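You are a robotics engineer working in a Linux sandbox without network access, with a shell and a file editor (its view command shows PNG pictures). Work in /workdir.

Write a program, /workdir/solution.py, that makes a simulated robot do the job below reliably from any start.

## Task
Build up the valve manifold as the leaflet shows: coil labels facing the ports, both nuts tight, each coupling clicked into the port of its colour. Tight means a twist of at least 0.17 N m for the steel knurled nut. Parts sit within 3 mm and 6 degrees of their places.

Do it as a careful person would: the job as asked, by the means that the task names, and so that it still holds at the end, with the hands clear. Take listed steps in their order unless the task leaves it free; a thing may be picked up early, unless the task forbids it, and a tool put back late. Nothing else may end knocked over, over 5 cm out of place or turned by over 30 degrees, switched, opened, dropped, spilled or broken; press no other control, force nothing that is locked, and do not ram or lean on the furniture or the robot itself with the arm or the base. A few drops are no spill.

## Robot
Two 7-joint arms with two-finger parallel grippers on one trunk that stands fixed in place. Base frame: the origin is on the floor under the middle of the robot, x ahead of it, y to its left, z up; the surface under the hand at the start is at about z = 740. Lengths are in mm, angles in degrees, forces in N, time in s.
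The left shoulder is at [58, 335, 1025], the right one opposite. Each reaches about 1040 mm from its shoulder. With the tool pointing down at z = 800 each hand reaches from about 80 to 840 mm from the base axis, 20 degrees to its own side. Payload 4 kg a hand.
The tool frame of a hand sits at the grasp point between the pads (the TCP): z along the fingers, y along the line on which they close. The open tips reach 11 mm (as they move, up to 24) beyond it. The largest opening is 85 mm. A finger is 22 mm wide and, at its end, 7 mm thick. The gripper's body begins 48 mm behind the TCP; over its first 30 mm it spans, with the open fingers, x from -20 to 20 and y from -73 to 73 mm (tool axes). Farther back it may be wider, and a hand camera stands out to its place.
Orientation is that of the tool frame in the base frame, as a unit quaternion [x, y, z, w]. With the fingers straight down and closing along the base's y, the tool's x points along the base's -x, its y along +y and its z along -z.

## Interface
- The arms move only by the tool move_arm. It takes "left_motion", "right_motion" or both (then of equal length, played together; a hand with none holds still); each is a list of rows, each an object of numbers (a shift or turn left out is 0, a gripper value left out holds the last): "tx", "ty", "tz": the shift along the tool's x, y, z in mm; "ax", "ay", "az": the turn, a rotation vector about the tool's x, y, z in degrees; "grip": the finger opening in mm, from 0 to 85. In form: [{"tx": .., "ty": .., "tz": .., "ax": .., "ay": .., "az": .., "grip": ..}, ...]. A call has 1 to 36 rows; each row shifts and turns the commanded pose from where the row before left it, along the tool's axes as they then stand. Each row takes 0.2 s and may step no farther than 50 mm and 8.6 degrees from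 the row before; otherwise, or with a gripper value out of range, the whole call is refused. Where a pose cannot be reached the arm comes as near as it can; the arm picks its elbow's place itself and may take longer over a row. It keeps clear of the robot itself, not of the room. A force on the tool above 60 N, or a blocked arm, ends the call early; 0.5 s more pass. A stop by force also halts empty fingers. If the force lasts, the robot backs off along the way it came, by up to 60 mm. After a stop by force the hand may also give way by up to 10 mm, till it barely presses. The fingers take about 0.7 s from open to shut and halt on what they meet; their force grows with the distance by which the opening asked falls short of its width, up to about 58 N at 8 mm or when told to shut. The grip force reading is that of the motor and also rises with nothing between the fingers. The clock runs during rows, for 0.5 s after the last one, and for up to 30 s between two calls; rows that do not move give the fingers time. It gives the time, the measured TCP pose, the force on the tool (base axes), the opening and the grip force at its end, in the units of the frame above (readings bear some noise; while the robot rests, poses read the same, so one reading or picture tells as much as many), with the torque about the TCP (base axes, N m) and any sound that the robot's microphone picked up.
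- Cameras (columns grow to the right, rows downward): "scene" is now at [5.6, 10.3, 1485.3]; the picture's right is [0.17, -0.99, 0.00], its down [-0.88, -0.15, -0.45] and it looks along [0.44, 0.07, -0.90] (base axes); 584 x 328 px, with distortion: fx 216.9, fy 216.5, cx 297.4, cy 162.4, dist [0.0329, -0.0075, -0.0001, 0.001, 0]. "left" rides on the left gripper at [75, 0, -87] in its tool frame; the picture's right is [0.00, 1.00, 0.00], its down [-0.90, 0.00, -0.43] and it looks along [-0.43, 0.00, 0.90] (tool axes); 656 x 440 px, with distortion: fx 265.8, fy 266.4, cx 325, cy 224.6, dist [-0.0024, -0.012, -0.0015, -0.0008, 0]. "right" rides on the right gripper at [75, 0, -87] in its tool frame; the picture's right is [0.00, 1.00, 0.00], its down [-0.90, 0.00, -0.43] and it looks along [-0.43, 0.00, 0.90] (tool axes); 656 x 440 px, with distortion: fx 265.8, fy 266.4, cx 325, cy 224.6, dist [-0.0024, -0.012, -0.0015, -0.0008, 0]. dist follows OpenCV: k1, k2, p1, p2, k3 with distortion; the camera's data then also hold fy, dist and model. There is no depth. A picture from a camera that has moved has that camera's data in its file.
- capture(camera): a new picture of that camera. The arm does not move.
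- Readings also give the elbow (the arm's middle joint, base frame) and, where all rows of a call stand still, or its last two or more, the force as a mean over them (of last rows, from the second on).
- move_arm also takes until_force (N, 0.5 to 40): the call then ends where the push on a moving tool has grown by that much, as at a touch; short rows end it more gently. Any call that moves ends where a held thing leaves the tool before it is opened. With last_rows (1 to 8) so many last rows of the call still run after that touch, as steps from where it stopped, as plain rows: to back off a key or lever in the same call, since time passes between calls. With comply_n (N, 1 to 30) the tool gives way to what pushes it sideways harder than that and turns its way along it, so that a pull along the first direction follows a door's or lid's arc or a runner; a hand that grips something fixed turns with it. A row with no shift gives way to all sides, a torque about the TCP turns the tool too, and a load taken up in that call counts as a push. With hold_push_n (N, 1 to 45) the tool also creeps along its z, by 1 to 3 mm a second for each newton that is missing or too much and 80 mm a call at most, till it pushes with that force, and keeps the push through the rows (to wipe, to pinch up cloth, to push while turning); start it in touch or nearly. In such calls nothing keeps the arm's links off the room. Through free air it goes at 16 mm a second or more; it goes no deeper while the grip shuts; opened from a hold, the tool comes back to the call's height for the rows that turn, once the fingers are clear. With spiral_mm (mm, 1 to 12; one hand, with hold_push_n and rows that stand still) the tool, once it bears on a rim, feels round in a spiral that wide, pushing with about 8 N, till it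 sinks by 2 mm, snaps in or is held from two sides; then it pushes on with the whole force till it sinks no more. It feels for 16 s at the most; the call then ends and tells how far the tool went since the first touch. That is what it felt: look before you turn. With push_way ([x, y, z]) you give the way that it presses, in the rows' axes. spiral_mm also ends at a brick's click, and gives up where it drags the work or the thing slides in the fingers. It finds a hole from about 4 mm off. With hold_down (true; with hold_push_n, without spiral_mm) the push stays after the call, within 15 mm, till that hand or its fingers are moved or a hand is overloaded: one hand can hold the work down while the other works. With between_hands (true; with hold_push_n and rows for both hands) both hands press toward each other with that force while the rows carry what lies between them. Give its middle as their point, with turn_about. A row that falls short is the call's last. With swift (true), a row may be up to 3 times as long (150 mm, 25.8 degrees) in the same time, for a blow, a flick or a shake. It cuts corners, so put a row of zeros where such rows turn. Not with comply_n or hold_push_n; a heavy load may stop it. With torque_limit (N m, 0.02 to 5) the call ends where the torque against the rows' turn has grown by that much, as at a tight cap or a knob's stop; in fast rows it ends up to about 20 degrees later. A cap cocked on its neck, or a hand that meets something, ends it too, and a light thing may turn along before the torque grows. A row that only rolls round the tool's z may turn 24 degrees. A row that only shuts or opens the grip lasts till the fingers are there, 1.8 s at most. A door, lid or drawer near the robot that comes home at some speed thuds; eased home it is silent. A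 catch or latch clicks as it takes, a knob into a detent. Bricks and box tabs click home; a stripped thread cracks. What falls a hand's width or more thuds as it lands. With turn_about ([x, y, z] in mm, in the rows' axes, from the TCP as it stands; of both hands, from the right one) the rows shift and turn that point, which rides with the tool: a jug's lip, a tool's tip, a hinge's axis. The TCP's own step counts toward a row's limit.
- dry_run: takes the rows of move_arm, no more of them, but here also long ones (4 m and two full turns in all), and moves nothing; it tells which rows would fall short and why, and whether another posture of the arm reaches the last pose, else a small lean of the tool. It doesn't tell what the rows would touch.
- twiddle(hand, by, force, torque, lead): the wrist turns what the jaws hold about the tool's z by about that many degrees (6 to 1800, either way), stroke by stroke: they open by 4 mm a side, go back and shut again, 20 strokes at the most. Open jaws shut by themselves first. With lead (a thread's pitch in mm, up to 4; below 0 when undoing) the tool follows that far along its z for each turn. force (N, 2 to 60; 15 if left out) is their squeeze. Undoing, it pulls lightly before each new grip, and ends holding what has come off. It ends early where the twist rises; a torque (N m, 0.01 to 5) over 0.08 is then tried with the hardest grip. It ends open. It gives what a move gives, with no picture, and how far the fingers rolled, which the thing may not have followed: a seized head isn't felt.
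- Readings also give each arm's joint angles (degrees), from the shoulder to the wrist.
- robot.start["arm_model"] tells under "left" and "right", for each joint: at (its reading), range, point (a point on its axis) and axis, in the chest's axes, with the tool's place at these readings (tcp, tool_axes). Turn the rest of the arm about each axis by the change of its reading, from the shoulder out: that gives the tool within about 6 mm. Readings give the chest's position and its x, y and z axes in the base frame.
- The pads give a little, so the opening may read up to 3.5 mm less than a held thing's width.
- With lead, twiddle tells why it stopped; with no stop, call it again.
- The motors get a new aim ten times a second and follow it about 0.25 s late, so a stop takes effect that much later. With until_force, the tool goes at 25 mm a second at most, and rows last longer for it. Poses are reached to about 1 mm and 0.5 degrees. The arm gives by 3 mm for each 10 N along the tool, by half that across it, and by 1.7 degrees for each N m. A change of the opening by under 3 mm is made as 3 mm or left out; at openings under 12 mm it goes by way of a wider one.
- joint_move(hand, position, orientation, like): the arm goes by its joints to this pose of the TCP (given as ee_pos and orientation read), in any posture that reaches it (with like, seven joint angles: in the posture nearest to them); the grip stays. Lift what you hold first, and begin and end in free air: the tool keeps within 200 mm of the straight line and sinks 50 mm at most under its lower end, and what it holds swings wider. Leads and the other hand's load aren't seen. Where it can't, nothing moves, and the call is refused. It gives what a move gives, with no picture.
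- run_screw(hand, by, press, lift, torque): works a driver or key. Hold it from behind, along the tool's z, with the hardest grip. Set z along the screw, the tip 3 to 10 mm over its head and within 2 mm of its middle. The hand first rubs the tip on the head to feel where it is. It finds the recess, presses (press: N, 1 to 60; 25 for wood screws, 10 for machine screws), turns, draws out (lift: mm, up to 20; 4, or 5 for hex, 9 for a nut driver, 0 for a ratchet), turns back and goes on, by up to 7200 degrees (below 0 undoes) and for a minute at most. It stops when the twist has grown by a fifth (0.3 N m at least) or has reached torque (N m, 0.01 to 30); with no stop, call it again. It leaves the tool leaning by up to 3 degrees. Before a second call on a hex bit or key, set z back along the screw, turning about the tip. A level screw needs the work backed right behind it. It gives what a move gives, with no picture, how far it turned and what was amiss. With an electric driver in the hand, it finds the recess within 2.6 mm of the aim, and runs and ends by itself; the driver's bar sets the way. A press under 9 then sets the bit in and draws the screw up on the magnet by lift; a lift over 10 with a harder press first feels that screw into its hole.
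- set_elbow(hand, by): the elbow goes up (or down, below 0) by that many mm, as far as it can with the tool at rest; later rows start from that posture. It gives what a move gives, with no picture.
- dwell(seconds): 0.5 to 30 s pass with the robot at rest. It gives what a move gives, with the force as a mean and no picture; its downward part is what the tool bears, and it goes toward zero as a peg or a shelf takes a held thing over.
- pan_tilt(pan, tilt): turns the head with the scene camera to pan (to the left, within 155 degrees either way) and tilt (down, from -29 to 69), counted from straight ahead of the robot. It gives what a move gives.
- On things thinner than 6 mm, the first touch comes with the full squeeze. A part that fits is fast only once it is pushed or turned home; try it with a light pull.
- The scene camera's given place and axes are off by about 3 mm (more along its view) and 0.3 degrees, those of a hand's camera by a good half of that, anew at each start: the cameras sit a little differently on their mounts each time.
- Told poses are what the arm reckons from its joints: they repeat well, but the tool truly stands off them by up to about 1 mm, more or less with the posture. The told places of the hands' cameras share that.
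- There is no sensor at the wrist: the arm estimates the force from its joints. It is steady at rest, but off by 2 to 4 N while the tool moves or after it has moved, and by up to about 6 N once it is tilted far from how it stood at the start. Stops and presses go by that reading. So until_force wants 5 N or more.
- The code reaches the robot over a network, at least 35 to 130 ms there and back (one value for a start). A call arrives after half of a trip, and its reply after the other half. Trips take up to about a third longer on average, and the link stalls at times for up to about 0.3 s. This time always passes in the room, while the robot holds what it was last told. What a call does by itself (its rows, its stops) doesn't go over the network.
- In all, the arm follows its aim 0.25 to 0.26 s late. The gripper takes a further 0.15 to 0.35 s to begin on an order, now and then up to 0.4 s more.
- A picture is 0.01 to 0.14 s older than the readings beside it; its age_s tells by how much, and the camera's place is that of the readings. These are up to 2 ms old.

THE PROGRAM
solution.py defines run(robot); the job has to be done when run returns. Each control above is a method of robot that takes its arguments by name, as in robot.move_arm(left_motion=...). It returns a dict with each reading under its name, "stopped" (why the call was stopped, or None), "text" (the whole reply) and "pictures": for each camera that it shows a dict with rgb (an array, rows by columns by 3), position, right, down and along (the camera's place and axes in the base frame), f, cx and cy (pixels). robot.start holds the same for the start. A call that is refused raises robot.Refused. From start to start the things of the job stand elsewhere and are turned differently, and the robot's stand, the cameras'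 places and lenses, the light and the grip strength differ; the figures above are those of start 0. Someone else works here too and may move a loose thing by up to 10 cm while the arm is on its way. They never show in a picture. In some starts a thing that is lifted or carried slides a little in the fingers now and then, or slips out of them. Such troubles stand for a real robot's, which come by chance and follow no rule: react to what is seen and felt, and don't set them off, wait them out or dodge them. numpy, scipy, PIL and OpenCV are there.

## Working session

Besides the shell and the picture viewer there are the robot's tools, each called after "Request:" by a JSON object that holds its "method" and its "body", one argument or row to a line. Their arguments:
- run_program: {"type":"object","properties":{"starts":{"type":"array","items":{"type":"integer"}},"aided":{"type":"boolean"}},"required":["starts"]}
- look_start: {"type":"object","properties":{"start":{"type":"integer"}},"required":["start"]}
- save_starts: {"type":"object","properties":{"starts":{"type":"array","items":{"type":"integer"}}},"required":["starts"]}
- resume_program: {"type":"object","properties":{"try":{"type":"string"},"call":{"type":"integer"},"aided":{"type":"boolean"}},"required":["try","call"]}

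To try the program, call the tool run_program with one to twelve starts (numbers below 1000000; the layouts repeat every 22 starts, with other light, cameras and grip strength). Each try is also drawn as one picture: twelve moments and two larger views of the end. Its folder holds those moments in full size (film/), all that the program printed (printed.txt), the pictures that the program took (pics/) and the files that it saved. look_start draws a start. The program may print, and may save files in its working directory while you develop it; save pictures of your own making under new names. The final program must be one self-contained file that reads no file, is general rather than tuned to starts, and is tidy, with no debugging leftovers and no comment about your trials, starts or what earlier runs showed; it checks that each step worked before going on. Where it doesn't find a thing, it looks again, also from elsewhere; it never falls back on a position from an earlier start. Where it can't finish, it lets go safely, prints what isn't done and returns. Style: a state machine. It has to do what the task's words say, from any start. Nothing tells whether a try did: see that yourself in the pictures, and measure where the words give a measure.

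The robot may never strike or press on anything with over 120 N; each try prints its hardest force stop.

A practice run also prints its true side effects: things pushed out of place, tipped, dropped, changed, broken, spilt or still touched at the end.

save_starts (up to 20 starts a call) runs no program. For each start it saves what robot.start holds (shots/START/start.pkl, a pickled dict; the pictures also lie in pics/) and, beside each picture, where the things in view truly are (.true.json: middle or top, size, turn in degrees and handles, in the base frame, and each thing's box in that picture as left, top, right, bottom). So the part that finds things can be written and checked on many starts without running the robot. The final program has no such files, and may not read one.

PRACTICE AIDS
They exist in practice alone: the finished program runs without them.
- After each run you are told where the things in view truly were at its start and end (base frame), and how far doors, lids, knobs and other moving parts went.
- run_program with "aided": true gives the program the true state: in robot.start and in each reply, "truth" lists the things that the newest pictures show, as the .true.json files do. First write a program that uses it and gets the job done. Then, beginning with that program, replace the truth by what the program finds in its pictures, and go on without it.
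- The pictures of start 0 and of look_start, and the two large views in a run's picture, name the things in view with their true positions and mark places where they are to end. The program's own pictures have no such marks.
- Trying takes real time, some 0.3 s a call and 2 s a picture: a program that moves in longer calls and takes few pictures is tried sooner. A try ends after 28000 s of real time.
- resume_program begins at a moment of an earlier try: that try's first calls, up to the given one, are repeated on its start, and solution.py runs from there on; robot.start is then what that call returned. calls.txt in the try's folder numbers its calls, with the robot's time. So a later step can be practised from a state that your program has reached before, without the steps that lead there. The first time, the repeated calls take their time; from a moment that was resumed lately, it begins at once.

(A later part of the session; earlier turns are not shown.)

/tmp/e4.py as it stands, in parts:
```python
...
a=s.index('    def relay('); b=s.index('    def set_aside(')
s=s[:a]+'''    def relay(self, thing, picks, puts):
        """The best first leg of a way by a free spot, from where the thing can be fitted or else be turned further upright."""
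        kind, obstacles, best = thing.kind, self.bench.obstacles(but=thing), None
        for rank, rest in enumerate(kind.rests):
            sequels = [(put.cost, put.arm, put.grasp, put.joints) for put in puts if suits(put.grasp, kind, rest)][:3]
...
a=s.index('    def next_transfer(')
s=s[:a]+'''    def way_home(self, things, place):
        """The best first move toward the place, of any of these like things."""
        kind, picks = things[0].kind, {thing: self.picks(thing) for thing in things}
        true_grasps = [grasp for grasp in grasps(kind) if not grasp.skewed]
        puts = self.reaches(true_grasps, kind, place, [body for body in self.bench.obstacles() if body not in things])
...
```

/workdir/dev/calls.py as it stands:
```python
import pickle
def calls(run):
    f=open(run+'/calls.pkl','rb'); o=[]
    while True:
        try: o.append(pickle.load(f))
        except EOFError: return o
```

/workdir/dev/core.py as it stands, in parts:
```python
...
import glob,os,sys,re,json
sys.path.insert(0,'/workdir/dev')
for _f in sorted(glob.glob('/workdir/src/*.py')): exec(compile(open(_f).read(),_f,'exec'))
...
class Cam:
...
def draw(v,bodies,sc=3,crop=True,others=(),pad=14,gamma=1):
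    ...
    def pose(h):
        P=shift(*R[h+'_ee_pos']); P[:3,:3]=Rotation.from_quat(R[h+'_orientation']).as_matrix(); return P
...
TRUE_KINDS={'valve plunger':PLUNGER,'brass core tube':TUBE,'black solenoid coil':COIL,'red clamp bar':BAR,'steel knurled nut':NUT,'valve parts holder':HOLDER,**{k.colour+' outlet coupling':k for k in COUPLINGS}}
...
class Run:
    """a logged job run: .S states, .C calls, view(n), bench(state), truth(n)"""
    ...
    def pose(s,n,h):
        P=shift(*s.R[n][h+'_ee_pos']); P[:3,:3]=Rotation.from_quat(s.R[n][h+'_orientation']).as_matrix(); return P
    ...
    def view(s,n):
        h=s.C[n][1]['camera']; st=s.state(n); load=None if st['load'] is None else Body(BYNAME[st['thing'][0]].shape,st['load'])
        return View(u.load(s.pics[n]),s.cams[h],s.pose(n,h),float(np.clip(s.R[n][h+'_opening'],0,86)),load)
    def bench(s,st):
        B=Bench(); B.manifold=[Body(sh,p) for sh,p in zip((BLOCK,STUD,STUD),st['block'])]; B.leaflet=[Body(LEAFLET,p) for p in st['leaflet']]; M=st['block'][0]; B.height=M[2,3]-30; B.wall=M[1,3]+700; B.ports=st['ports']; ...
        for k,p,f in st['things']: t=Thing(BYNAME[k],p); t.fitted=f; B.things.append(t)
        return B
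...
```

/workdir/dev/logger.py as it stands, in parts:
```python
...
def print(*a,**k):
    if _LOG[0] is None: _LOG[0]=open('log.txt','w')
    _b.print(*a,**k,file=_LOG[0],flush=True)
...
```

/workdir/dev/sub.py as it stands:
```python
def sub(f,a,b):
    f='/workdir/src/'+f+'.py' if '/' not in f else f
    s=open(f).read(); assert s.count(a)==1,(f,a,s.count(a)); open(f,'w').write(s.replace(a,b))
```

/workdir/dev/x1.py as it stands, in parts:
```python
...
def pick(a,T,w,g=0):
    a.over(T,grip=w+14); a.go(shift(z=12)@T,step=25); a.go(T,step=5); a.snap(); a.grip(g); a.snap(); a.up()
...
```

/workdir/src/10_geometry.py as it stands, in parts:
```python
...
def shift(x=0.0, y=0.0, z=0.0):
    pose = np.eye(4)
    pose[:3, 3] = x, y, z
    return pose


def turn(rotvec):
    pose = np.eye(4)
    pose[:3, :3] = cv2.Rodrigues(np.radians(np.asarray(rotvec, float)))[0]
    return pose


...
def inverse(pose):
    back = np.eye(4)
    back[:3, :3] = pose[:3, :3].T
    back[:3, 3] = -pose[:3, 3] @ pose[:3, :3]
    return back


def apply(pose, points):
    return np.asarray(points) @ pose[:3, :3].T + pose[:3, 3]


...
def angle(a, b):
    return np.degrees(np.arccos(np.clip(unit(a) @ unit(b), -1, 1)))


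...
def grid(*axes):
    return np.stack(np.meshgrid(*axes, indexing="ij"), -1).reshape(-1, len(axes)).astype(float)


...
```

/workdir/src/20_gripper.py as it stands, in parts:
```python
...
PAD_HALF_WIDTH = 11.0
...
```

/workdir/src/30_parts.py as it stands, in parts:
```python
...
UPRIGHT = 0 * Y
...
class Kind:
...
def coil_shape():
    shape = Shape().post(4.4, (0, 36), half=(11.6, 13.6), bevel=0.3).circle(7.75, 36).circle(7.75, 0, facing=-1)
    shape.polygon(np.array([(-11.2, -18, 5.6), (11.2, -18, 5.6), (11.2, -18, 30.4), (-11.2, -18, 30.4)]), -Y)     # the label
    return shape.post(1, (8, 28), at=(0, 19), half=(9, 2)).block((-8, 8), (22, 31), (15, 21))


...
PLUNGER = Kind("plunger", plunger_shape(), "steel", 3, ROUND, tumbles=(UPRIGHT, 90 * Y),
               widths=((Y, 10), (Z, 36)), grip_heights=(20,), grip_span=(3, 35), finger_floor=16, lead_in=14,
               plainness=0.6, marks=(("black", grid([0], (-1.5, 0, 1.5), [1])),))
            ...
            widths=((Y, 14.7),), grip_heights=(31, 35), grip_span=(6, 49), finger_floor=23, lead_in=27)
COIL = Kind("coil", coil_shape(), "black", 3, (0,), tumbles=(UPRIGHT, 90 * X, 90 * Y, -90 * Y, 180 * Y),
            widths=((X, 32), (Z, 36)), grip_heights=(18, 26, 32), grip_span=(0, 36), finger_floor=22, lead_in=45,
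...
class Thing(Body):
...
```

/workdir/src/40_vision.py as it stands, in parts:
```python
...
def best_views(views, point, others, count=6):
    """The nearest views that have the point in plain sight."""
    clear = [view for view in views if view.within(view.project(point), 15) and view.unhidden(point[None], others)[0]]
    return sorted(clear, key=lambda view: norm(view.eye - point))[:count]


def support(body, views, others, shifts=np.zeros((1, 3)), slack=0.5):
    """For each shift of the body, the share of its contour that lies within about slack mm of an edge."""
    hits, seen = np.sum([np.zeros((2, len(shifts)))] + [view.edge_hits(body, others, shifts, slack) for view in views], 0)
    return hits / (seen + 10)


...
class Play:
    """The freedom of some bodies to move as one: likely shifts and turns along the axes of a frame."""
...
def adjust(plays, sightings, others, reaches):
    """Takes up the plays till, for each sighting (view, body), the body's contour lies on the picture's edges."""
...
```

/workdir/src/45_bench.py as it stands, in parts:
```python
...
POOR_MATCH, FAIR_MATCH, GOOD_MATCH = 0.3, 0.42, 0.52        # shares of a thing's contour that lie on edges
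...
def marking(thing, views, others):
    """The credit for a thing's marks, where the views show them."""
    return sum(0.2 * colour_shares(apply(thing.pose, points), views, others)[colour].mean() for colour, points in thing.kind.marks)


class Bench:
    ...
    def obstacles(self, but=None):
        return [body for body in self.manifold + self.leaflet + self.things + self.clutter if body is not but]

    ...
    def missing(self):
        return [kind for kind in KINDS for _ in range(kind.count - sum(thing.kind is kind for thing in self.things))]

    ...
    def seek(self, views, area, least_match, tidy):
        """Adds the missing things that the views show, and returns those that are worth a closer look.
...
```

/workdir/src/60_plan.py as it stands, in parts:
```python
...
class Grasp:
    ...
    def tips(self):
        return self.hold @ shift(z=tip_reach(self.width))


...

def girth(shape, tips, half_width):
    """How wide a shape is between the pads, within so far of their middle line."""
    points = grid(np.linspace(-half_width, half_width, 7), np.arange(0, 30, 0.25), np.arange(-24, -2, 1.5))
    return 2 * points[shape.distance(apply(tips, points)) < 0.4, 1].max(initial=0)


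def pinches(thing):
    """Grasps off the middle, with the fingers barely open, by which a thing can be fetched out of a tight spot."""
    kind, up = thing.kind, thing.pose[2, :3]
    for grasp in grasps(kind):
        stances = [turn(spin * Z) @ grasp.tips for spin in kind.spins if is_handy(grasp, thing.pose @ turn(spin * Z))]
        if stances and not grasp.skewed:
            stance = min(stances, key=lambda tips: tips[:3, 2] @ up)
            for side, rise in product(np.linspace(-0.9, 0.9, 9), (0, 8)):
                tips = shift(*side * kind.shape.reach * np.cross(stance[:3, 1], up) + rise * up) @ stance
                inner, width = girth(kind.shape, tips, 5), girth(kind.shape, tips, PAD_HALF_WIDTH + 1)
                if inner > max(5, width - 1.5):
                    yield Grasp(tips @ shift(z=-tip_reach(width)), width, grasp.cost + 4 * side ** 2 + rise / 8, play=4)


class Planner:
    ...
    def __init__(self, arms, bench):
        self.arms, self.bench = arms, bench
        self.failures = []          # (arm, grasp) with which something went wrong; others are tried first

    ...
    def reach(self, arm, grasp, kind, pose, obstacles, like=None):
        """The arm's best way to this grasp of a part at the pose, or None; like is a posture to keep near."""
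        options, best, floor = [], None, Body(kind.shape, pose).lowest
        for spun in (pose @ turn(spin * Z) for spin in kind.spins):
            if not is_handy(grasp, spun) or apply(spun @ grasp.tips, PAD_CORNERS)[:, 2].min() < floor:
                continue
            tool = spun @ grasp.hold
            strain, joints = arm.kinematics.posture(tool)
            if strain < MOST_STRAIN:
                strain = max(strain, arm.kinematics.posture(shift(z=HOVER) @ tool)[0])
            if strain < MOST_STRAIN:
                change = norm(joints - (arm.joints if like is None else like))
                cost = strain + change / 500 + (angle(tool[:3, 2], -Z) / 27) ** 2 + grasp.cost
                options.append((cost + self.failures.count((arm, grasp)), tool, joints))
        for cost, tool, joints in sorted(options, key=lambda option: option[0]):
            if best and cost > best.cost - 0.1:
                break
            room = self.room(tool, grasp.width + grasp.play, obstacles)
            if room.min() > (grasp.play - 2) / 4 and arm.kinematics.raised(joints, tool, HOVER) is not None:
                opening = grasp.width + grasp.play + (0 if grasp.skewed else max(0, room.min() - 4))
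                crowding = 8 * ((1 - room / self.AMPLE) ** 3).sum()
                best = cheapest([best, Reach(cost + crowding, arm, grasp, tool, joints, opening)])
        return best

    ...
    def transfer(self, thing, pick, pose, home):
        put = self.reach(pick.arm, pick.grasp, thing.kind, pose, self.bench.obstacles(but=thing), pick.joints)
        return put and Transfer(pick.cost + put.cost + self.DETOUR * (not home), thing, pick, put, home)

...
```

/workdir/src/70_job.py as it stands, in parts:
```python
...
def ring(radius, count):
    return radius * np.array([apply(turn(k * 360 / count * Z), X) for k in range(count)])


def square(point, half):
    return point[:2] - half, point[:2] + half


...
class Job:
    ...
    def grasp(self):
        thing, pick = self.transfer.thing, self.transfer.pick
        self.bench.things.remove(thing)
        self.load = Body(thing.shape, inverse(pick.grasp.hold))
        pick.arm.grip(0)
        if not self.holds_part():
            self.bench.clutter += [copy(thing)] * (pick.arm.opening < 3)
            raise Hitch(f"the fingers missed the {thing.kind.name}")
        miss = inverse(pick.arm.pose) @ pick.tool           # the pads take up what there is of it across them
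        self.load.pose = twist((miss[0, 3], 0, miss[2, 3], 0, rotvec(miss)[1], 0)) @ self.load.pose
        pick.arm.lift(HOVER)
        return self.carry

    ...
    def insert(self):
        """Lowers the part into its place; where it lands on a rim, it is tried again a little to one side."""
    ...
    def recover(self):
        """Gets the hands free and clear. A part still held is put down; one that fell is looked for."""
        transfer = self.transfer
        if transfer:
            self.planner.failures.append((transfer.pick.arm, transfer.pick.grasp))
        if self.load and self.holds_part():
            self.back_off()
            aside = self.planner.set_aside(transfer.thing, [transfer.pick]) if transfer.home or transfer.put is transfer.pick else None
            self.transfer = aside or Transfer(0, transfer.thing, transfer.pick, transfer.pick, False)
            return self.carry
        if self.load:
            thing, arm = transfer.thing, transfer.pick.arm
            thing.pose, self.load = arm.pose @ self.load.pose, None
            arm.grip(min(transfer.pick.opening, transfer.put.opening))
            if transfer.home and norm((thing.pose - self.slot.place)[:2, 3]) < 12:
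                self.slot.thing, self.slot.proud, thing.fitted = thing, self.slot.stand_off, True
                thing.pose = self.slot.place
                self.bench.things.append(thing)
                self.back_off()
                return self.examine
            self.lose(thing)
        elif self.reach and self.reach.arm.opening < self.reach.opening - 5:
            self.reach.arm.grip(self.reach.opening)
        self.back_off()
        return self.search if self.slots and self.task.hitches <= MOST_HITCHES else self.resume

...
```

View /workdir/view/a.png

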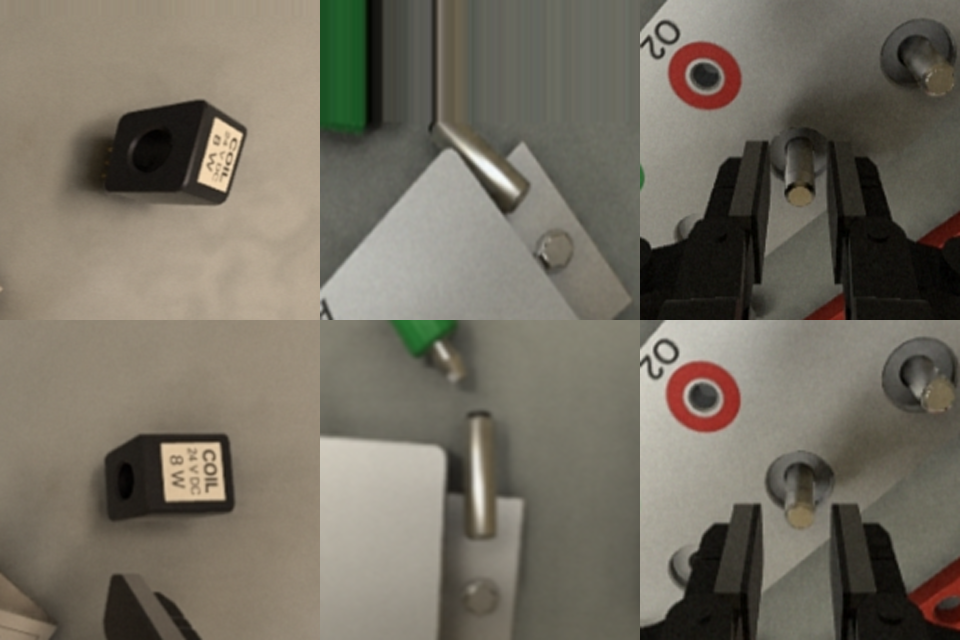

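```bash
cd /workdir && cp -r src src_bak_020 && cat > /tmp/e1.py <<'E'
import sys; sys.path.insert(0,'/workdir/dev')
from sub import sub
sub('30_parts','''COIL = Kind("coil", coil_shape(), "black", 3, (0,), tumbles=(UPRIGHT, 90 * X, 90 * Y, -90 * Y, 180 * Y),''',
'''COIL = Kind("coil", coil_shape(), "black", 3, (0,), tumbles=(UPRIGHT, -49 * X, 90 * X, 90 * Y, -90 * Y, -131 * X, 180 * Y),''')
sub('60_plan','''def girth(shape, tips, half_width):
    """How wide a shape is between the pads, within so far of their middle line."""
    points = grid(np.linspace(-half_width, half_width, 7), np.arange(0, 30, 0.25), np.arange(-24, -2, 1.5))
''','''def girth(shape, tips, half_width, inset):
    """How wide a shape is between the pads, within so far of their middle line and at least so far in from their tips."""
    points = grid(np.linspace(-half_width, half_width, 7), np.arange(0, 30, 0.2), np.linspace(-24, -inset, 15))
''')
sub('60_plan','''np.linspace(-0.9, 0.9, 9), (0, 8)):''','''np.linspace(-1, 1, 11), (0, 4.5, 9)):''')
sub('60_plan','''girth(kind.shape, tips, 5), girth(kind.shape, tips, PAD_HALF_WIDTH + 1)
                if inner > max(5, width - 1.5):''','''girth(kind.shape, tips, 6, 4), girth(kind.shape, tips, PAD_HALF_WIDTH + 1, 0)
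                if inner > max(5, width - 0.9):''')
sub('60_plan','''                options.append((cost + self.failures.count((arm, grasp)), tool, joints))
''','''                cost += sum(other.arm is arm and norm(other.grasp.hold - grasp.hold) < 1 for other in self.failures)
                options.append((cost, tool, joints))
''')
sub('60_plan','''# (arm, grasp) with which something went wrong''','''# picks with which something went wrong''')
sub('70_job','''self.planner.failures.append((transfer.pick.arm, transfer.pick.grasp))''','''self.planner.failures.append(transfer.pick)''')
sub('70_job','''            self.bench.clutter += [copy(thing)] * (pick.arm.opening < 3)
''','''            if pick.arm.opening < 3 and thing.kind.colour == "steel":
                self.bench.clutter.append(copy(thing))
''')
E
python3 /tmp/e1.py; cat src/40_vision.py | sed -n 1,240p
```

```text
# ---------------------------------------------------------------- pictures and model fitting

EDGE_WAYS = 8
COLOURS = {     # least and most of: hue, saturation and brightness with the bench as white, and mm to the next edge
    "red": ((-20, 0.35, 0.15, 0), (15, 1, 9, 999)),
    "green": ((100, 0.25, 0.15, 0), (165, 1, 9, 999)),
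    "blue": ((200, 0.38, 0.15, 0), (245, 1, 9, 999)),
    "brass": ((28, 0.35, 0.15, 0), (58, 1, 9, 999)),
    "slate": ((195, 0.1, 0.2, 0), (245, 0.38, 9, 999)),
    "black": ((-60, 0, 0, 0), (300, 0.4, 0.48, 999)),
    "steel": ((-60, 0, 0, 0), (300, 0.2, 9, 7))}


def rows_and_columns(pixels):
    return np.intp(pixels.imag + 0.5), np.intp(pixels.real + 0.5)


def sample(picture, pixels):
    return cv2.remap(picture, np.float32(pixels.real), np.float32(pixels.imag), cv2.INTER_LINEAR, borderMode=cv2.BORDER_REPLICATE)


class View:
    """A picture of a hand's camera, with the pose of the hand that took it."""

    def __init__(self, picture, camera, tool, opening, load=None):
        self.camera, self.tool, self.rgb = camera, tool, np.ascontiguousarray(picture["rgb"], np.uint8)
        self.focal = np.array([picture["f"], picture.get("fy", picture["f"])])
        self.centre = complex(picture["cx"], picture["cy"])
        self.lens = np.asarray(picture.get("dist", np.zeros(5)), float)
        self.hand = [Body(finger_shape(round(opening)), tool)]          # and what it holds
        if load:
            self.hand.append(Body(load.shape, tool @ load.pose))

    @property
    def pose(self):
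        return self.tool @ self.camera.pose

    @property
    def eye(self):
        return self.pose[:3, 3]

    @cached_property
    def smooth(self):
        return cv2.GaussianBlur(self.rgb.astype(np.float32), (0, 0), 0.8)

    @cached_property
    def grey(self):
        """The colour of the bench in this picture."""
        samples = self.smooth[::4, ::4].reshape(-1, 3)
        brightness = samples.mean(1)
        plain = (brightness > 0.35 * np.percentile(brightness, 80)) & (np.ptp(samples, axis=1) < 0.3 * brightness)
        return np.median(samples[plain] if plain.any() else samples, 0) + 1

    @cached_property
    def edge_distances(self):
        """For each direction of edges, how far each pixel is from one, in quarter pixels."""
        dx, dy = cv2.Sobel(self.smooth, cv2.CV_32F, 1, 0), cv2.Sobel(self.smooth, cv2.CV_32F, 0, 1)
        xx, yy, xy = (np.einsum("ijk,ijk->ij", a, b) for a, b in ((dx, dx), (dy, dy), (dx, dy)))
        strength = np.sqrt(xx + yy)
        strength *= 20 / max(np.median(strength[::3, ::3]), 5)
        way = np.arctan2(*(cv2.GaussianBlur(part, (0, 0), 0.7) for part in (2 * xy, xx - yy))) / 2
        edges = cv2.Canny(np.int16(strength * np.cos(way)), np.int16(strength * np.sin(way)), 40, 80, L2gradient=True) > 0
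        blanks = (~edges | (np.abs(np.cos(way - k * np.pi / EDGE_WAYS)) < 0.92) for k in range(EDGE_WAYS))
        return np.uint8([np.minimum(255, 4 * cv2.distanceTransform(np.uint8(blank), cv2.DIST_L2, 3)) for blank in blanks])

    def project(self, points):
        """The pixels of points, as complex numbers: column + row * j."""
        back = inverse(self.pose)
        x, y, depth = back[:3, :3] @ points.reshape(-1, 3).T + back[:3, 3:]
        depth = np.maximum(depth, 0.5 * np.hypot(x, y))
        x, y = x / depth, y / depth
        k1, k2, p1, p2, k3 = self.lens
        r2 = x * x + y * y
        bend = 1 + r2 * (k1 + r2 * (k2 + r2 * k3)) + 2 * p1 * y + 2 * p2 * x
        pixels = (x * bend + p2 * r2) * self.focal[0] + (y * bend + p1 * r2) * (1j * self.focal[1]) + self.centre
        return pixels.reshape(points.shape[:-1])

    def scale(self, point):
        """Pixels per mm at the point."""
        return self.focal[0] / max(50, apply(inverse(self.pose), point)[2])

    def within(self, pixels, border=4):
        row, column = np.divide(self.rgb.shape[:2], 2)
        return (np.abs(pixels.real - column) < column - border) & (np.abs(pixels.imag - row) < row - border)

    def unhidden(self, points, others, but=None):
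        """Which points are in the picture, and behind neither the hand nor the other bodies."""
        seen, eye = self.within(self.project(points)), self.eye
        for body in (*self.hand, *others):
            if body is not but and seen.any():
                seen[seen] = ~body.hides(points[seen], eye)
        return seen

    def colours(self, points):
        """For each colour, at which points the picture has it."""
        rows, columns = rows_and_columns(self.project(points))
        hue, saturation, brightness = cv2.cvtColor(self.smooth[None, rows, columns] / self.grey, cv2.COLOR_RGB2HSV)[0].T
        to_edge = self.edge_distances.min(0)[rows, columns] / 4 * norm(points - self.eye, axis=1) / self.focal[0]
        looks = np.stack([(hue + 60) % 360 - 60, saturation, brightness, to_edge])
        return np.array([((looks >= np.c_[list(least)]) & (looks <= np.c_[list(most)])).all(0) for least, most in COLOURS.values()])

    def contour(self, body, others):
        """The body's visible lines: points in its own frame, their pixels and the normals there."""
        local, tangents = body.shape.contour(apply(inverse(body.pose), self.eye))
        seen = self.unhidden(apply(body.pose, local), others, but=body)
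        local, tangents = local[seen], tangents[seen]
        pixels = self.project(apply(body.pose, local))
        along = self.project(apply(body.pose, local + 0.2 * tangents)) - pixels
        return local, pixels, 1j * np.exp(1j * np.angle(along))

    def shows(self, body, others):
        """Whether most of the body is in sight."""
        return self.within(self.project(body.middle), 20) and self.unhidden(apply(body.pose, body.shape.skin), others).mean() > 0.7

    def edge_hits(self, body, others, shifts, slack):
        """For each shift of the body, how many points of its contour lie on edges, and how many are in view."""
        local, _, normals = self.contour(body, others)
        stride = 1 + len(local) // 80 if len(shifts) > 1 else 1
        pixels = self.project(apply(body.pose, local[::stride]) + shifts[:, None])
        ways = np.intp(np.round(np.angle(normals[::stride]) * EDGE_WAYS / np.pi)) % EDGE_WAYS
        seen = self.within(pixels)
        miss = self.edge_distances[(ways, *rows_and_columns(pixels * seen))] / (4 * np.hypot(2, slack * self.scale(body.middle)))
        weights = 1 / np.sqrt(np.bincount(ways)[ways] + 3)          # long straight sides don't outvote the ends
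        weights *= len(local) / (weights.sum() + 1e-9)
        return (seen * np.maximum(0, 1 - miss * miss)) @ weights, seen @ weights

    def nearest_edges(self, pixels, normals, reach):
        """For each contour point, the offset of the edge that goes best with it, and a weight."""
        offsets = np.arange(-reach - 1, reach + 1.1, 0.5)
        spots = pixels[:, None] + normals[:, None] * np.add.outer((-1.5j, 0, 1.5j), offsets).ravel()
        values = sample(self.smooth, spots).reshape(len(pixels), 3, len(offsets), 3).mean(1)
        strength, offsets = norm(values[:, 2:] - values[:, :-2], axis=2), offsets[2:-2]
        before, here, after = strength[:, :-2], strength[:, 1:-1], strength[:, 2:]
        merit = (here >= before) * (here > after) * np.sqrt(here) * np.exp(-(offsets / reach) ** 2)
        pick = np.arange(len(pixels)), merit.argmax(1)
        bend = np.minimum(before[pick] - 2 * here[pick] + after[pick], -1e-6)
        found = offsets[pick[1]] + np.clip(0.25 * (before[pick] - after[pick]) / bend, -0.25, 0.25)
        return found, (merit[pick] > 0) * here[pick] ** 2 / (here[pick] ** 2 + 5.0 ** 2)


def has_slid(view):
    """Whether the part in the hand shows clearly off the place where it was gripped."""
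    load, slides = view.hand[1], np.arange(-6, 6.1, 0.5)
    across = unit(np.cross(view.tool[:3, 1], load.middle - view.eye))
    scores = support(load, [view], (), np.outer(slides, across))
    return scores.max() > scores[np.abs(slides) <= 1].max() + 0.15


def best_views(views, point, others, count=6):
    """The nearest views that have the point in plain sight."""
    clear = [view for view in views if view.within(view.project(point), 15) and view.unhidden(point[None], others)[0]]
    return sorted(clear, key=lambda view: norm(view.eye - point))[:count]


def support(body, views, others, shifts=np.zeros((1, 3)), slack=0.5):
    """For each shift of the body, the share of its contour that lies within about slack mm of an edge."""
    hits, seen = np.sum([np.zeros((2, len(shifts)))] + [view.edge_hits(body, others, shifts, slack) for view in views], 0)
    return hits / (seen + 10)


def sharpness(body, views, others):
    """The share of the body's contour that lies on edges to within a part of a pixel."""
    contours = [(view, *view.contour(body, others)[1:]) for view in views]
    found = [view.nearest_edges(pixels, normals, 2) for view, pixels, normals in contours if len(pixels)]
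    offsets, weights = np.hstack(found + [np.zeros((2, 5))])
    return (weights * np.exp(-(offsets / 0.7) ** 2)).mean()


def strokes(text, width):
    """How much ink a centred line of print, so many half mm wide, has at each half mm across a coil's label."""
    sheet = cv2.putText(np.zeros((60, 200), np.uint8), text, (10, 45), cv2.FONT_HERSHEY_SIMPLEX, 1.2, 255, 4)
    ink = cv2.resize(np.trim_zeros(sheet.mean(0)), (1, width), interpolation=cv2.INTER_AREA)
    return np.pad(ink.ravel(), (37 - width) // 2)


def lettering(coil, view, others):
    """From -1 to 1, how surely the view shows a coil's label with "COIL" at the top and "8 W" at the foot."""
    points = apply(coil.pose, grid(np.arange(-18, 18.1, 0.5), [-18], np.arange(-3, 39.1, 0.5)))
    face = sample(np.float32(view.rgb.mean(2)), view.project(points).reshape(73, -1))
    blank = np.pad(np.ones((45, 50), np.float32), 6)
    _, fit, _, (z, x) = cv2.minMaxLoc(cv2.matchTemplate(face, blank, cv2.TM_CCOEFF_NORMED))
    if fit < 0.6 or not view.unhidden(apply(coil.pose, grid((-8, 8), [-19.5], (12, 26))), [coil, *others]).all():
        return 0.0
    label = face[x + 10:x + 47, z + 6:z + 56]
    return np.corrcoef(label[::-1, 7:17].mean(1) - label[:, 34:44].mean(1), strokes("COIL", 33) - strokes("8 W", 25)[::-1])[0, 1]


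def colour_shares(points, views, others):
    """For each colour and point, the share of the views that show it there, the near ones counting most."""
    votes, voters = np.zeros((len(COLOURS), len(points))), np.zeros(len(points))
    for view in views:
        seen = view.unhidden(points, others)
        if seen.any():
            weight = (300 / norm(points[seen] - view.eye, axis=1)) ** 2
            votes[:, seen] += weight * view.colours(points[seen])
            voters[seen] += weight
    return dict(zip(COLOURS, votes / (voters + 0.1)))


class Play:
    """The freedom of some bodies to move as one: likely shifts and turns along the axes of a frame."""

    def __init__(self, bodies, frame, spread):
        self.bodies, self.frame = bodies, frame
        self.ways = np.diag(spread)[np.nonzero(spread)]
        self.poses = [inverse(frame) @ body.pose for body in bodies]

    def take_up(self, amounts):
        moved = self.frame @ twist(amounts @ self.ways)
        for body, pose in zip(self.bodies, self.poses):
            body.pose = moved @ pose


def adjust(plays, sightings, others, reaches):
    """Takes up the plays till, for each sighting (view, body), the body's contour lies on the picture's edges."""
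    ends = np.cumsum([len(play.ways) for play in plays])
    amounts = np.zeros(ends[-1])

    def motion(amounts):
        for play, share in zip(plays, np.split(amounts, ends)):
            play.take_up(share)
        return np.concatenate([((view.project(apply(body.pose, local)) - pixels) / normals).real
                               for view, body, local, pixels, normals in contours])

    for reach in reaches:
        contours = [(view, body, *view.contour(body, others)) for view, body in sightings]
        contours = [contour for contour in contours if len(contour[-1])]
        if not contours:
            return
        wanted, trust = np.hstack([view.nearest_edges(pixels, normals, reach) for view, _, _, pixels, normals in contours])
        rates = np.stack([motion(amounts + 0.01 * way) / 0.01 for way in np.eye(len(amounts))], 1)
        step = np.zeros(len(amounts))
        for scale in np.geomspace(reach, 0.4 + reach / 5, 6):
            weighted = rates.T * trust / (1 + ((wanted - rates @ step) / scale) ** 2) ** 2
            step = np.linalg.solve(weighted @ rates + np.eye(len(step)), weighted @ wanted - amounts)
        amounts += step
        motion(amounts)
```

```bash
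cd /workdir && sed -n '/^class Run/,$p' dev/core.py | cut -c1-220; sed -n '/def look_over/,$p' src/55_travel.py
```

```text
class Run:
    """a logged job run: .S states, .C calls, view(n), bench(state), truth(n)"""
    def __init__(s,run):
        s.run=run if '/' in run else 'runs/'+run; s.C=calls(s.run); s.S=states(s.run)
        pics=sorted([p for p in glob.glob(f'{s.run}/pics/*.png') if '/000_' not in p],key=lambda p:int(p.split('/')[-1].split('_')[0]))
        s.caps=[n for n,c in enumerate(s.C) if c[0]=='capture']; s.pics=dict(zip(s.caps,pics))
        s.cams={h:Body(None,p) for h,p in s.S[-1]['cams'].items()}; s.R=[]; R={}
        for c in s.C: R={**R,**c[2]}; s.R.append(R)
    def pose(s,n,h):
        P=shift(*s.R[n][h+'_ee_pos']); P[:3,:3]=Rotation.from_quat(s.R[n][h+'_orientation']).as_matrix(); return P
    def state(s,n): return [x for x in s.S if x['n']<n][-1]
    def view(s,n):
        h=s.C[n][1]['camera']; st=s.state(n); load=None if st['load'] is None else Body(BYNAME[st['thing'][0]].shape,st['load'])
        return View(u.load(s.pics[n]),s.cams[h],s.pose(n,h),float(np.clip(s.R[n][h+'_opening'],0,86)),load)
    def bench(s,st):
        B=Bench(); B.manifold=[Body(sh,p) for sh,p in zip((BLOCK,STUD,STUD),st['block'])]; B.leaflet=[Body(LEAFLET,p) for p in st['leaflet']]; M=st['block'][0]; B.height=M[2,3]-30; B.wall=M[1,3]+700; B.ports=st['ports'];
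        for k,p,f in st['things']: t=Thing(BYNAME[k],p); t.fitted=f; B.things.append(t)
        return B
    def truth(s,n,kind,near):
        T=[t for t in s.C[n][2].get('truth') or [] if TRUE_KINDS.get(t['name']) is kind]
        return min(T,key=lambda t:norm(np.subtract(t['centre'],near)),default=None)
    def look_over(self, points, distance=255.0):
        """Pictures of the points, each taken by the arm on its side."""
        return [view for arm in self.arms for view in
                self.tour(arm, [self.vantage(arm, point, distance) for point in points if (point[1] > 0) == (arm.side > 0)])]

    def look_round(self, thing, distance=160.0):
        """Four close pictures of a thing by one camera: two from either end, or from a coil's label and its back."""
        options, (axis, spread) = [], (thing.pose[:3, 1], 110) if thing.kind is COIL else (thing.pose[:3, 2], 75)
        for arm, half_turn in product(self.arms, (0, 180)):
            spin = half_turn + (heading(axis) + 90 if abs(axis[2]) < 0.9 else 45 * arm.side)
            points = thing.middle + apply(turn(spin * Z), grid((-10, 45), (-spread, spread), [0]))
            poses = [self.vantage(arm, point, distance, spin) for point in points]
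            cost = sum(20 if pose is None else arm.kinematics.posture(pose)[0] + (pose[2, 3] - thing.middle[2]) / 30
                       + gap(arm.aim, pose)[0] / 1000 for pose in poses)
            options.append((cost, arm, poses))
        return self.tour(*min(options, key=lambda option: option[0])[1:])
```

```bash
cd /workdir && cat > /tmp/e2.py <<'E'
import sys; sys.path.insert(0,'/workdir/dev')
from sub import sub
sub('70_job','''def ring(radius, count):
    return radius * np.array([apply(turn(k * 360 / count * Z), X) for k in range(count)])


''','')
sub('10_geometry','''def grid(''','''def ring(radius, count):
    return radius * np.array([apply(turn(k * 360 / count * Z), X) for k in range(count)])


def grid(''')
sub('45_bench','''    def candidates(self''','''    def propped(self, thing, views):
        """The thing, or else the same one propped up on something, if the views clearly show that."""
        others, best = self.obstacles(), thing
        for tilt in (*ring(10, 6), *-ring(22, 7)):
            rival = Thing(thing.kind, shift(*thing.middle) @ turn(tilt) @ shift(*-thing.middle) @ thing.pose)
            rival.pose = shift(z=thing.lowest - rival.lowest) @ rival.pose
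            adjust([Play([rival], shift(*rival.middle), (4, 4, 3, 4, 4, 8))], list(product(views, [rival])), others, (6, 4, 3, 2))
            rival.match = support(rival, views, others)[0] + marking(rival, views, others)
            if rival.match > max(GOOD_MATCH, thing.match + 0.15, best.match) and rival.lowest > self.height - 2:
                best = rival
        return best

    def candidates(self''')
E
python3 /tmp/e2.py; cat > dev/t_prop.py <<'E'
from core import *
for run in sys.argv[1:]:
    R=Run(run); seen=set()
    for i,st in enumerate(R.S[:-1]):
        if st['state']!='search': continue
        caps=[c for c in R.caps if st['n']<c<=R.S[i+1]['n']]
        if not 5<=len(caps)<30: continue
        B=R.bench(st); 
        if not B.missing(): continue
        V=[R.view(c) for c in caps[:5]]
        T={}
        for c in caps[:5]:
            for t in R.C[c][2].get('truth') or []:
                k=TRUE_KINDS.get(t['name'])
                if k in B.missing() and not any(x.kind is k and norm(x.middle-t['centre'])<10 for x in B.things): T[k]=np.array(t['centre'])
        mid=np.mean([v.eye+v.pose[:3,2]*235 for v in V],0)
        D=B.seek(V,square(mid,200),2,False); o=[]
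        for d in D[:3]:
            t0=time.time(); p=B.propped(d,best_views(V,d.middle,()))
            e=lambda x: norm(x.middle-T[x.kind]) if x.kind in T else -1
            o.append(f'{d.kind.name[:5]} {d.match:.2f} e{e(d):.0f}'+(f' -> {p.match:.2f} e{e(p):.0f} t{angle(p.pose[:3,2],Z):.0f}' if p is not d else ''))
        print(run[-3:],st['n'],[(k.name[:4],*np.int0(p)) if 0 else k.name[:4]+str(int(p[2])) for k,p in T.items()],' | '.join(o))
E
(python3 dev/t_prop.py 020_start118 020_start116 020_start111 > /tmp/a.txt 2>&1 &  python3 dev/t_prop.py 019_start104 019_start105 020_start112 020_start122 > /tmp/b.txt 2>&1; wait); cat /tmp/a.txt /tmp/b.txt
```

```text
118 93 ['plun745'] plung 0.69 e1 | plung 0.50 e164 | plung 0.31 e112
118 118 ['plun745'] plung 0.62 e5 | plung 0.45 e201
118 199 ['plun745'] plung 0.42 e143 | plung 0.42 e93 | plung 0.41 e189
118 229 ['plun748'] plung 0.50 e135 | plung 0.50 e6 | plung 0.43 e94
118 307 ['plun748'] plung 0.67 e19 | plung 0.61 e152
118 329 ['plun748'] plung 0.66 e154 | plung 0.41 e94
118 426 ['plun748'] plung 0.52 e152 | plung 0.38 e98
118 616 ['clam746'] clamp 0.91 e1
118 655 ['nut748'] nut 0.75 e2 | nut 0.58 e2 | nut 0.43 e5
118 808 ['red 748'] red c 0.58 e1
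116 67 ['plun745'] plung 0.64 e1 | plung 0.35 e153 | plung 0.34 e217
116 150 ['plun745'] plung 0.65 e1 | plung 0.53 e197 | plung 0.50 e229 -> 0.72 e233 t12
116 236 ['core777'] core  0.59 e2
116 265 ['core777'] core  0.64 e2
116 297 ['core777'] core  0.64 e2 -> 0.79 e0 t89
116 328 ['core777'] core  0.64 e2
116 367 ['core777'] core  0.66 e2
116 398 ['core777'] core  0.63 e2
116 430 ['core777'] core  0.63 e2
116 544 ['red 748'] red c 0.60 e1
116 602 ['clam746'] clamp 0.93 e0
116 625 [] clamp 0.91 e-1
116 677 ['nut748'] nut 0.72 e1 | nut 0.56 e4 | nut 0.49 e4
116 789 ['gree748'] green 0.57 e1
116 825 ['gree748'] green 0.58 e1
116 857 ['gree748'] green 0.56 e2
111 111 ['plun745'] plung 0.59 e4 | plung 0.48 e236 | plung 0.46 e188
111 280 ['coil756'] coil 0.89 e0 | coil 0.89 e0 | coil 0.48 e3
111 312 ['coil756'] coil 0.92 e1 | coil 0.92 e1 | coil 0.61 e3
111 351 ['coil756'] coil 0.94 e1 | coil 0.94 e1 | coil 0.64 e3
111 516 ['gree748'] green 0.58 e0
111 712 ['gree748'] green 0.57 e0
111 969 ['red 748'] red c 0.63 e1
111 1020 ['red 778'] red c 0.61 e1
111 1048 ['red 778'] red c 0.64 e1
111 1238 ['red 778'] red c 0.64 e0
111 1433 ['red 778'] red c 0.60 e1
111 1622 ['red 778'] red c 0.62 e1
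104 76 ['plun745'] plung 0.60 e4
104 139 ['plun745'] plung 0.56 e3 | plung 0.38 e117 -> 0.54 e119 t1 | plung 0.32 e155
104 175 ['plun745'] plung 0.59 e2 | plung 0.39 e164 | plung 0.38 e155
104 203 ['plun745'] plung 0.53 e3 | plung 0.43 e118 | plung 0.37 e161
104 250 ['plun745'] plung 0.49 e3 | plung 0.44 e206 | plung 0.42 e163 -> 0.64 e166 t5
104 265 ['plun745'] plung 0.55 e4 | plung 0.40 e118 | plung 0.34 e161
104 321 ['plun745'] plung 0.59 e3 | plung 0.46 e19 | plung 0.38 e167
104 342 ['plun745'] plung 0.69 e3 | plung 0.36 e163 | plung 0.36 e158
104 398 ['plun745'] plung 0.51 e98 | plung 0.43 e218 | plung 0.43 e305
104 433 ['plun745'] plung 0.56 e2 | plung 0.41 e164 | plung 0.38 e152
104 443 ['plun745'] plung 0.59 e3 | plung 0.44 e117 | plung 0.34 e162
105 96 ['plun758'] plung 0.54 e46 | plung 0.53 e2 | plung 0.36 e17
105 106 ['plun758'] plung 0.64 e1 | plung 0.58 e162 | plung 0.51 e231 -> 0.68 e233 t90
105 163 ['core765'] core  0.82 e1 | core  0.35 e5
105 242 ['coil788'] coil 0.89 e1 | coil 0.89 e1 | coil 0.50 e2
105 394 ['coil756'] coil 0.95 e1 | coil 0.95 e1 | coil 0.64 e4
112 64 ['plun788'] plung 0.67 e0 | plung 0.39 e88 | plung 0.36 e135
112 104 ['plun776'] plung 0.69 e1 | plung 0.65 e199
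112 162 ['core765'] core  0.80 e1 | core  0.30 e4
112 232 ['red 748'] red c 0.62 e1
112 437 ['gree748'] green 0.53 e1
122 100 ['plun788'] plung 0.67 e0 | plung 0.55 e113
122 194 ['coil758'] 
122 511 ['red 748'] red c 0.58 e1
122 606 ['blue748'] blue  0.61 e1
122 640 ['blue748'] blue  0.55 e1
```

```bash
cd /workdir && cat > dev/t_ghost.py <<'E'
from core import *
ims=[]
for run in sys.argv[2:]:
    R=Run(run); seen=set()
    for i,st in enumerate(R.S[:-1]):
        if st['state']!='search': continue
        caps=[c for c in R.caps if st['n']<c<=R.S[i+1]['n']]
        if not 5<=len(caps)<30: continue
        B=R.bench(st); 
        if PLUNGER not in B.missing(): continue
        V=[R.view(c) for c in caps[:5]]
        T=[np.array(t['centre']) for c in caps[:5] for t in R.C[c][2].get('truth') or [] if TRUE_KINDS.get(t['name']) is PLUNGER and not any(x.kind is PLUNGER and norm(x.middle-t['centre'])<10 for x in B.things)]
        mid=np.mean([v.eye+v.pose[:3,2]*235 for v in V],0)
        D=[d for d in B.seek(V,square(mid,200),2,False) if d.kind is PLUNGER]; o=[]
        for d in D[:3]:
            e=min([norm(d.middle-p) for p in T],default=99)
            if e<7: o.append(f'REAL {d.match:.2f}')
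            elif d.match>0.42:
                o.append(f'{d.match:.2f}{"U" if d.pose[2,2]>.9 else "L"}'+str(apply(inverse(B.manifold[0].pose),d.middle).astype(int).tolist()).replace(' ',''))
                ims.append((d.match,cv2.resize(draw(best_views(V,d.middle,())[0],[d],sc=160),(160,160))))
        print(run[-3:],st['n'],*o,end=' | ')
ims=[x[1] for x in sorted(ims,key=lambda x:-x[0])][:12]; ims+=[np.zeros((160,160,3),np.uint8)]*(12-len(ims))
cv2.imwrite(sys.argv[1],np.vstack([np.hstack(ims[:6]),np.hstack(ims[6:])]))
E
grep -A8 "^def draw" dev/core.py | cut -c1-200; (python3 dev/t_ghost.py view/g1.png 020_start118 020_start116 020_start111 > /tmp/a.txt 2>&1 &  python3 dev/t_ghost.py view/g2.png 019_start104 019_start105 020_start112 020_start122 > /tmp/b.txt 2>&1; wait); cat /tmp/a.txt /tmp/b.txt; python3 -c "
import cv2,numpy as np
cv2.imwrite('/workdir/view/a.png',np.vstack([cv2.imread('/workdir/view/g%d.png'%i) for i in (1,2)]))"
```

```text
def draw(v,bodies,sc=3,crop=True,others=(),pad=14,gamma=1):
    px=np.concatenate([v.contour(b,others)[1] for b in bodies]+[np.zeros(0)]); px=np.c_[px.real,px.imag]; v.size=np.array(v.rgb.shape[1::-1])
    lo=np.zeros(2,int);hi=v.size
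    if crop and len(px): lo=np.maximum(0,px.min(0)-pad).astype(int); hi=np.minimum(v.size,px.max(0)+pad).astype(int)
    if sc>20: sc=sc/max(hi-lo)
    im=cv2.resize(v.rgb[lo[1]:hi[1],lo[0]:hi[0],::-1],None,fx=sc,fy=sc,interpolation=cv2.INTER_CUBIC)
    im=(255*(im/255.)**gamma).astype(np.uint8)
    for p in px: cv2.circle(im,tuple(np.round(((p-lo+.5)*sc-.5)*16).astype(int).tolist()),14 if sc>1.5 else 6,(255,0,255),-1,cv2.LINE_AA,4)
    return im
118 93 REAL 0.69 0.50U[-8,56,18] | 118 118 REAL 0.62 0.45U[-42,2,18] | 118 199 0.42L[-64,-10,4] | 118 229 0.50U[-6,7,18] REAL 0.50 0.43U[-10,55,18] | 118 307 0.67U[-74,125,-12] REAL 0.61 | 118 329 REAL 0.66 | 118 426 REAL 0.52 | 116 67 REAL 0.64 | 116 150 REAL 0.65 0.53U[-5,62,18] 0.50U[-8,16,18] | 111 111 REAL 0.59 0.48U[-2,10,18] 0.46U[-3,59,18] | 104 76 REAL 0.60 | 104 139 REAL 0.56 | 104 175 REAL 0.59 | 104 203 REAL 0.53 0.43U[-3,61,18] | 104 250 REAL 0.49 0.44L[-50,-49,4] 0.42U[0,8,18] | 104 265 REAL 0.55 | 104 321 REAL 0.59 0.46U[-70,141,-12] | 104 342 REAL 0.69 | 104 398 0.51L[-63,59,4] 0.43L[-62,-62,4] 0.43L[-107,-148,-25] | 104 433 REAL 0.56 | 104 443 REAL 0.59 0.44U[-3,61,18] | 105 96 0.54L[-77,329,-25] REAL 0.53 | 105 106 REAL 0.64 0.58L[44,333,-25] 0.51L[-35,133,-25] | 112 64 REAL 0.67 | 112 104 REAL 0.69 0.65L[-39,121,-25] | 122 100 REAL 0.67 0.55L[-36,133,-25] | 
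```

View /workdir/view/a.png

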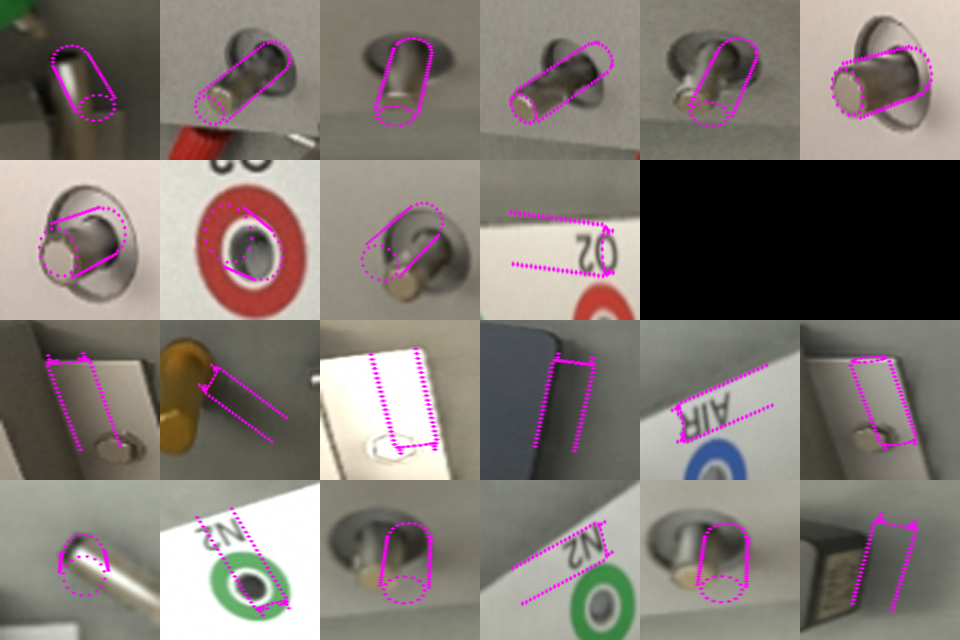

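```bash
cd /workdir; sed -n '/^class Shape/,$p' src/10_geometry.py
```

```text
class Shape:
    """A rigid thing: convex pieces for collision and occlusion, and the lines that a camera sees of it."""

    def __init__(self, spacing=2.0):
        self.spacing = spacing
        self.corners = []                     # per piece
        self.planes = np.zeros((0, 4))        # outward, piece after piece
        self.first_plane = []
        self.skin = np.zeros((0, 3))          # points along the edges of the pieces
        self.lines = np.zeros((0, 4, 3))      # point, tangent and the normals of the two faces that meet there
        self.barrels = np.zeros((0, 4))       # point on an axis along z, radius

    def prism(self, low, high):
        """Adds the convex piece between two polygons with matching corners."""
        low, high = np.asarray(low, float), np.asarray(high, float)
        self.corners.append(np.vstack([low, high]))
        self.first_plane.append(len(self.planes))
        self.planes = np.vstack([self.planes, np.unique(ConvexHull(self.corners[-1]).equations.round(5), axis=0)])
        sides = [*zip(low, high), *zip(low, np.roll(low, 1, 0)), *zip(high, np.roll(high, 1, 0))]
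        self.skin = np.vstack([self.skin, low, high] + [between(a, b, 2 * self.spacing) for a, b in sides
                                                        if norm(a - b) > 2 * self.spacing])
        self.middle = (self.skin.min(0) + self.skin.max(0)) / 2
        self.extent = self.skin.max(0) - self.middle
        self.reach = norm(self.skin - self.middle, axis=1).max()
        return self

    def block(self, xs, ys, zs):
        ring = [(xs[0], ys[0]), (xs[1], ys[0]), (xs[1], ys[1]), (xs[0], ys[1])]
        return self.prism(*[[(x, y, z) for x, y in ring] for z in zs])

    def outline(self, radius, at, half):
        """Points and outward normals round a rectangle with rounded corners; half is its straight part."""
        count = 4 * max(2, int(round(np.pi * radius / 2 / self.spacing)))
        turns = (np.arange(count) + 0.5) * 2 * np.pi / count
        normals = np.stack([np.cos(turns), np.sin(turns), 0 * turns], 1)
        points = radius * normals + np.sign(normals) * (*half, 0)
        for out, along in ((X, Y), (-X, Y), (Y, X), (-Y, X)):
            length = along[:2] @ half
            if length:
                side = between(-length * along, length * along, self.spacing) + out * (abs(out[:2] @ half) + radius)
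                points, normals = np.vstack([points, side]), np.vstack([normals, np.tile(out, (len(side), 1))])
        return points + (*at, 0), normals

    def add_lines(self, points, tangents, one_face, other_face):
        self.lines = np.vstack([self.lines, np.stack(np.broadcast_arrays(points, tangents, one_face, other_face), 1)])

    def circle(self, radius, z, at=(0, 0), facing=1):
        """Adds a hole's rim or a printed ring on a face that looks up (1) or down (-1)."""
        points, normals = self.outline(radius, at, (0, 0))
        self.add_lines(points + z * Z, np.cross(Z, normals), facing * Z, facing * Z)
        return self

    def polygon(self, corners, facing):
        """Adds an outline printed on a face."""
        for a, b in zip(corners, np.roll(corners, 1, 0)):
            self.add_lines(between(a, b, self.spacing), unit(b - a), facing, facing)

    def post(self, radius, zs, at=(0, 0), half=(0, 0), bevel=0.0, rims=(-1, 1)):
        """Adds a cylinder along z or, with half, a box with rounded upright edges."""
        turns = (np.arange(12) + 0.5) * np.pi / 6
        ways = np.stack([np.cos(turns), np.sin(turns), 0 * turns], 1)
        ring = radius * ways + np.sign(ways) * (*half, 0) + (*at, 0)
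        self.prism(ring + zs[0] * Z, ring + zs[1] * Z)
        points, normals = self.outline(radius - bevel, at, half)
        for facing in rims:
            self.add_lines(points + (zs[facing > 0] - facing * bevel) * Z, np.cross(Z, normals), facing * Z, normals)
        for axis in np.unique(grid([-1, 1], [-1, 1]) * half + at, axis=0):
            along = between((*axis, zs[0] + 2 * bevel), (*axis, zs[1] - 2 * bevel), self.spacing)
            self.barrels = np.vstack([self.barrels, np.c_[along, np.full(len(along), radius)]])
        return self

    def distance(self, points):
        """How far the points lie outside the shape (a little less near its corners)."""
        heights = points @ self.planes[:, :3].T + self.planes[:, 3]
        return np.maximum.reduceat(heights, self.first_plane, axis=1).min(1)

    def hides(self, points, eye, grow):
        """Which points the shape, grown by so many mm, hides from the eye."""
        start = self.planes[:, :3] @ eye + self.planes[:, 3] - grow
        rate = (points - eye) @ self.planes[:, :3].T + 1e-9
        hit = -start / rate
        enter = np.maximum.reduceat(np.where(rate < 0, hit, 0), self.first_plane, axis=1)
        leave = np.minimum.reduceat(np.where(rate > 0, hit, 1), self.first_plane, axis=1)
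        return (enter < leave).any(1)

    def contour(self, eye):
        """The points and tangents of the lines seen from the eye."""
        points, tangents, one_face, other_face = self.lines.transpose(1, 0, 2)
        front = np.maximum(((eye - points) * one_face).sum(1), ((eye - points) * other_face).sum(1)) > 0
        axis, radius = self.barrels[:, :3], self.barrels[:, 3:]
        toward = (eye - axis) * (1, 1, 0)
        near = radius / (norm(toward, axis=1, keepdims=True) + 1e-9)
        side = np.cross(Z, unit(toward)) * radius * np.sqrt(np.maximum(0, 1 - near ** 2))
        middle, outside = axis + unit(toward) * radius * near, near[:, 0] < 1
        points = np.vstack([points[front], (middle + side)[outside], (middle - side)[outside]])
        tangents = np.vstack([tangents[front], np.tile(Z, (2 * outside.sum(), 1))])
        shown = ~self.hides(points, eye, -0.5)
        return points[shown], tangents[shown]


class Body:
    """A shape at a pose."""

    def __init__(self, shape, pose):
        self.shape, self.pose = shape, pose

    @property
    def middle(self):
        return apply(self.pose, self.shape.middle)

    @property
    def lowest(self):
        return (self.shape.skin @ self.pose[2, :3]).min() + self.pose[2, 3]

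    def distance(self, points):
        return self.shape.distance(apply(inverse(self.pose), points))

    def hides(self, points, eye, grow=1.0):
        rays, off = points - eye, self.middle - eye
        close = (rays @ off) ** 2 > (off @ off - (self.shape.reach + grow) ** 2) * np.einsum("ij,ij->i", rays, rays)
        if close.any():
            back = inverse(self.pose)
            close[close] = self.shape.hides(apply(back, points[close]), apply(back, eye), grow)
        return close

    def overlaps(self, other):
        return min(self.clearance([other], 0), other.distance(self.middle[None])[0]) < -2.5

    def clearance(self, others, enough=15.0):
        """The distance to the nearest of the other bodies, up to enough."""
        least = enough
        for other in others:
            if norm(other.middle - self.middle) < self.shape.reach + other.shape.reach + least:
                for a, b in ((self, other), (other, self)):
                    points = apply(inverse(b.pose) @ a.pose, a.shape.skin)
                    points = points[(np.abs(points - b.shape.middle) < b.shape.extent + least).all(1)]
                    if len(points):
                        least = min(least, b.shape.distance(points).min())
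        return least
```

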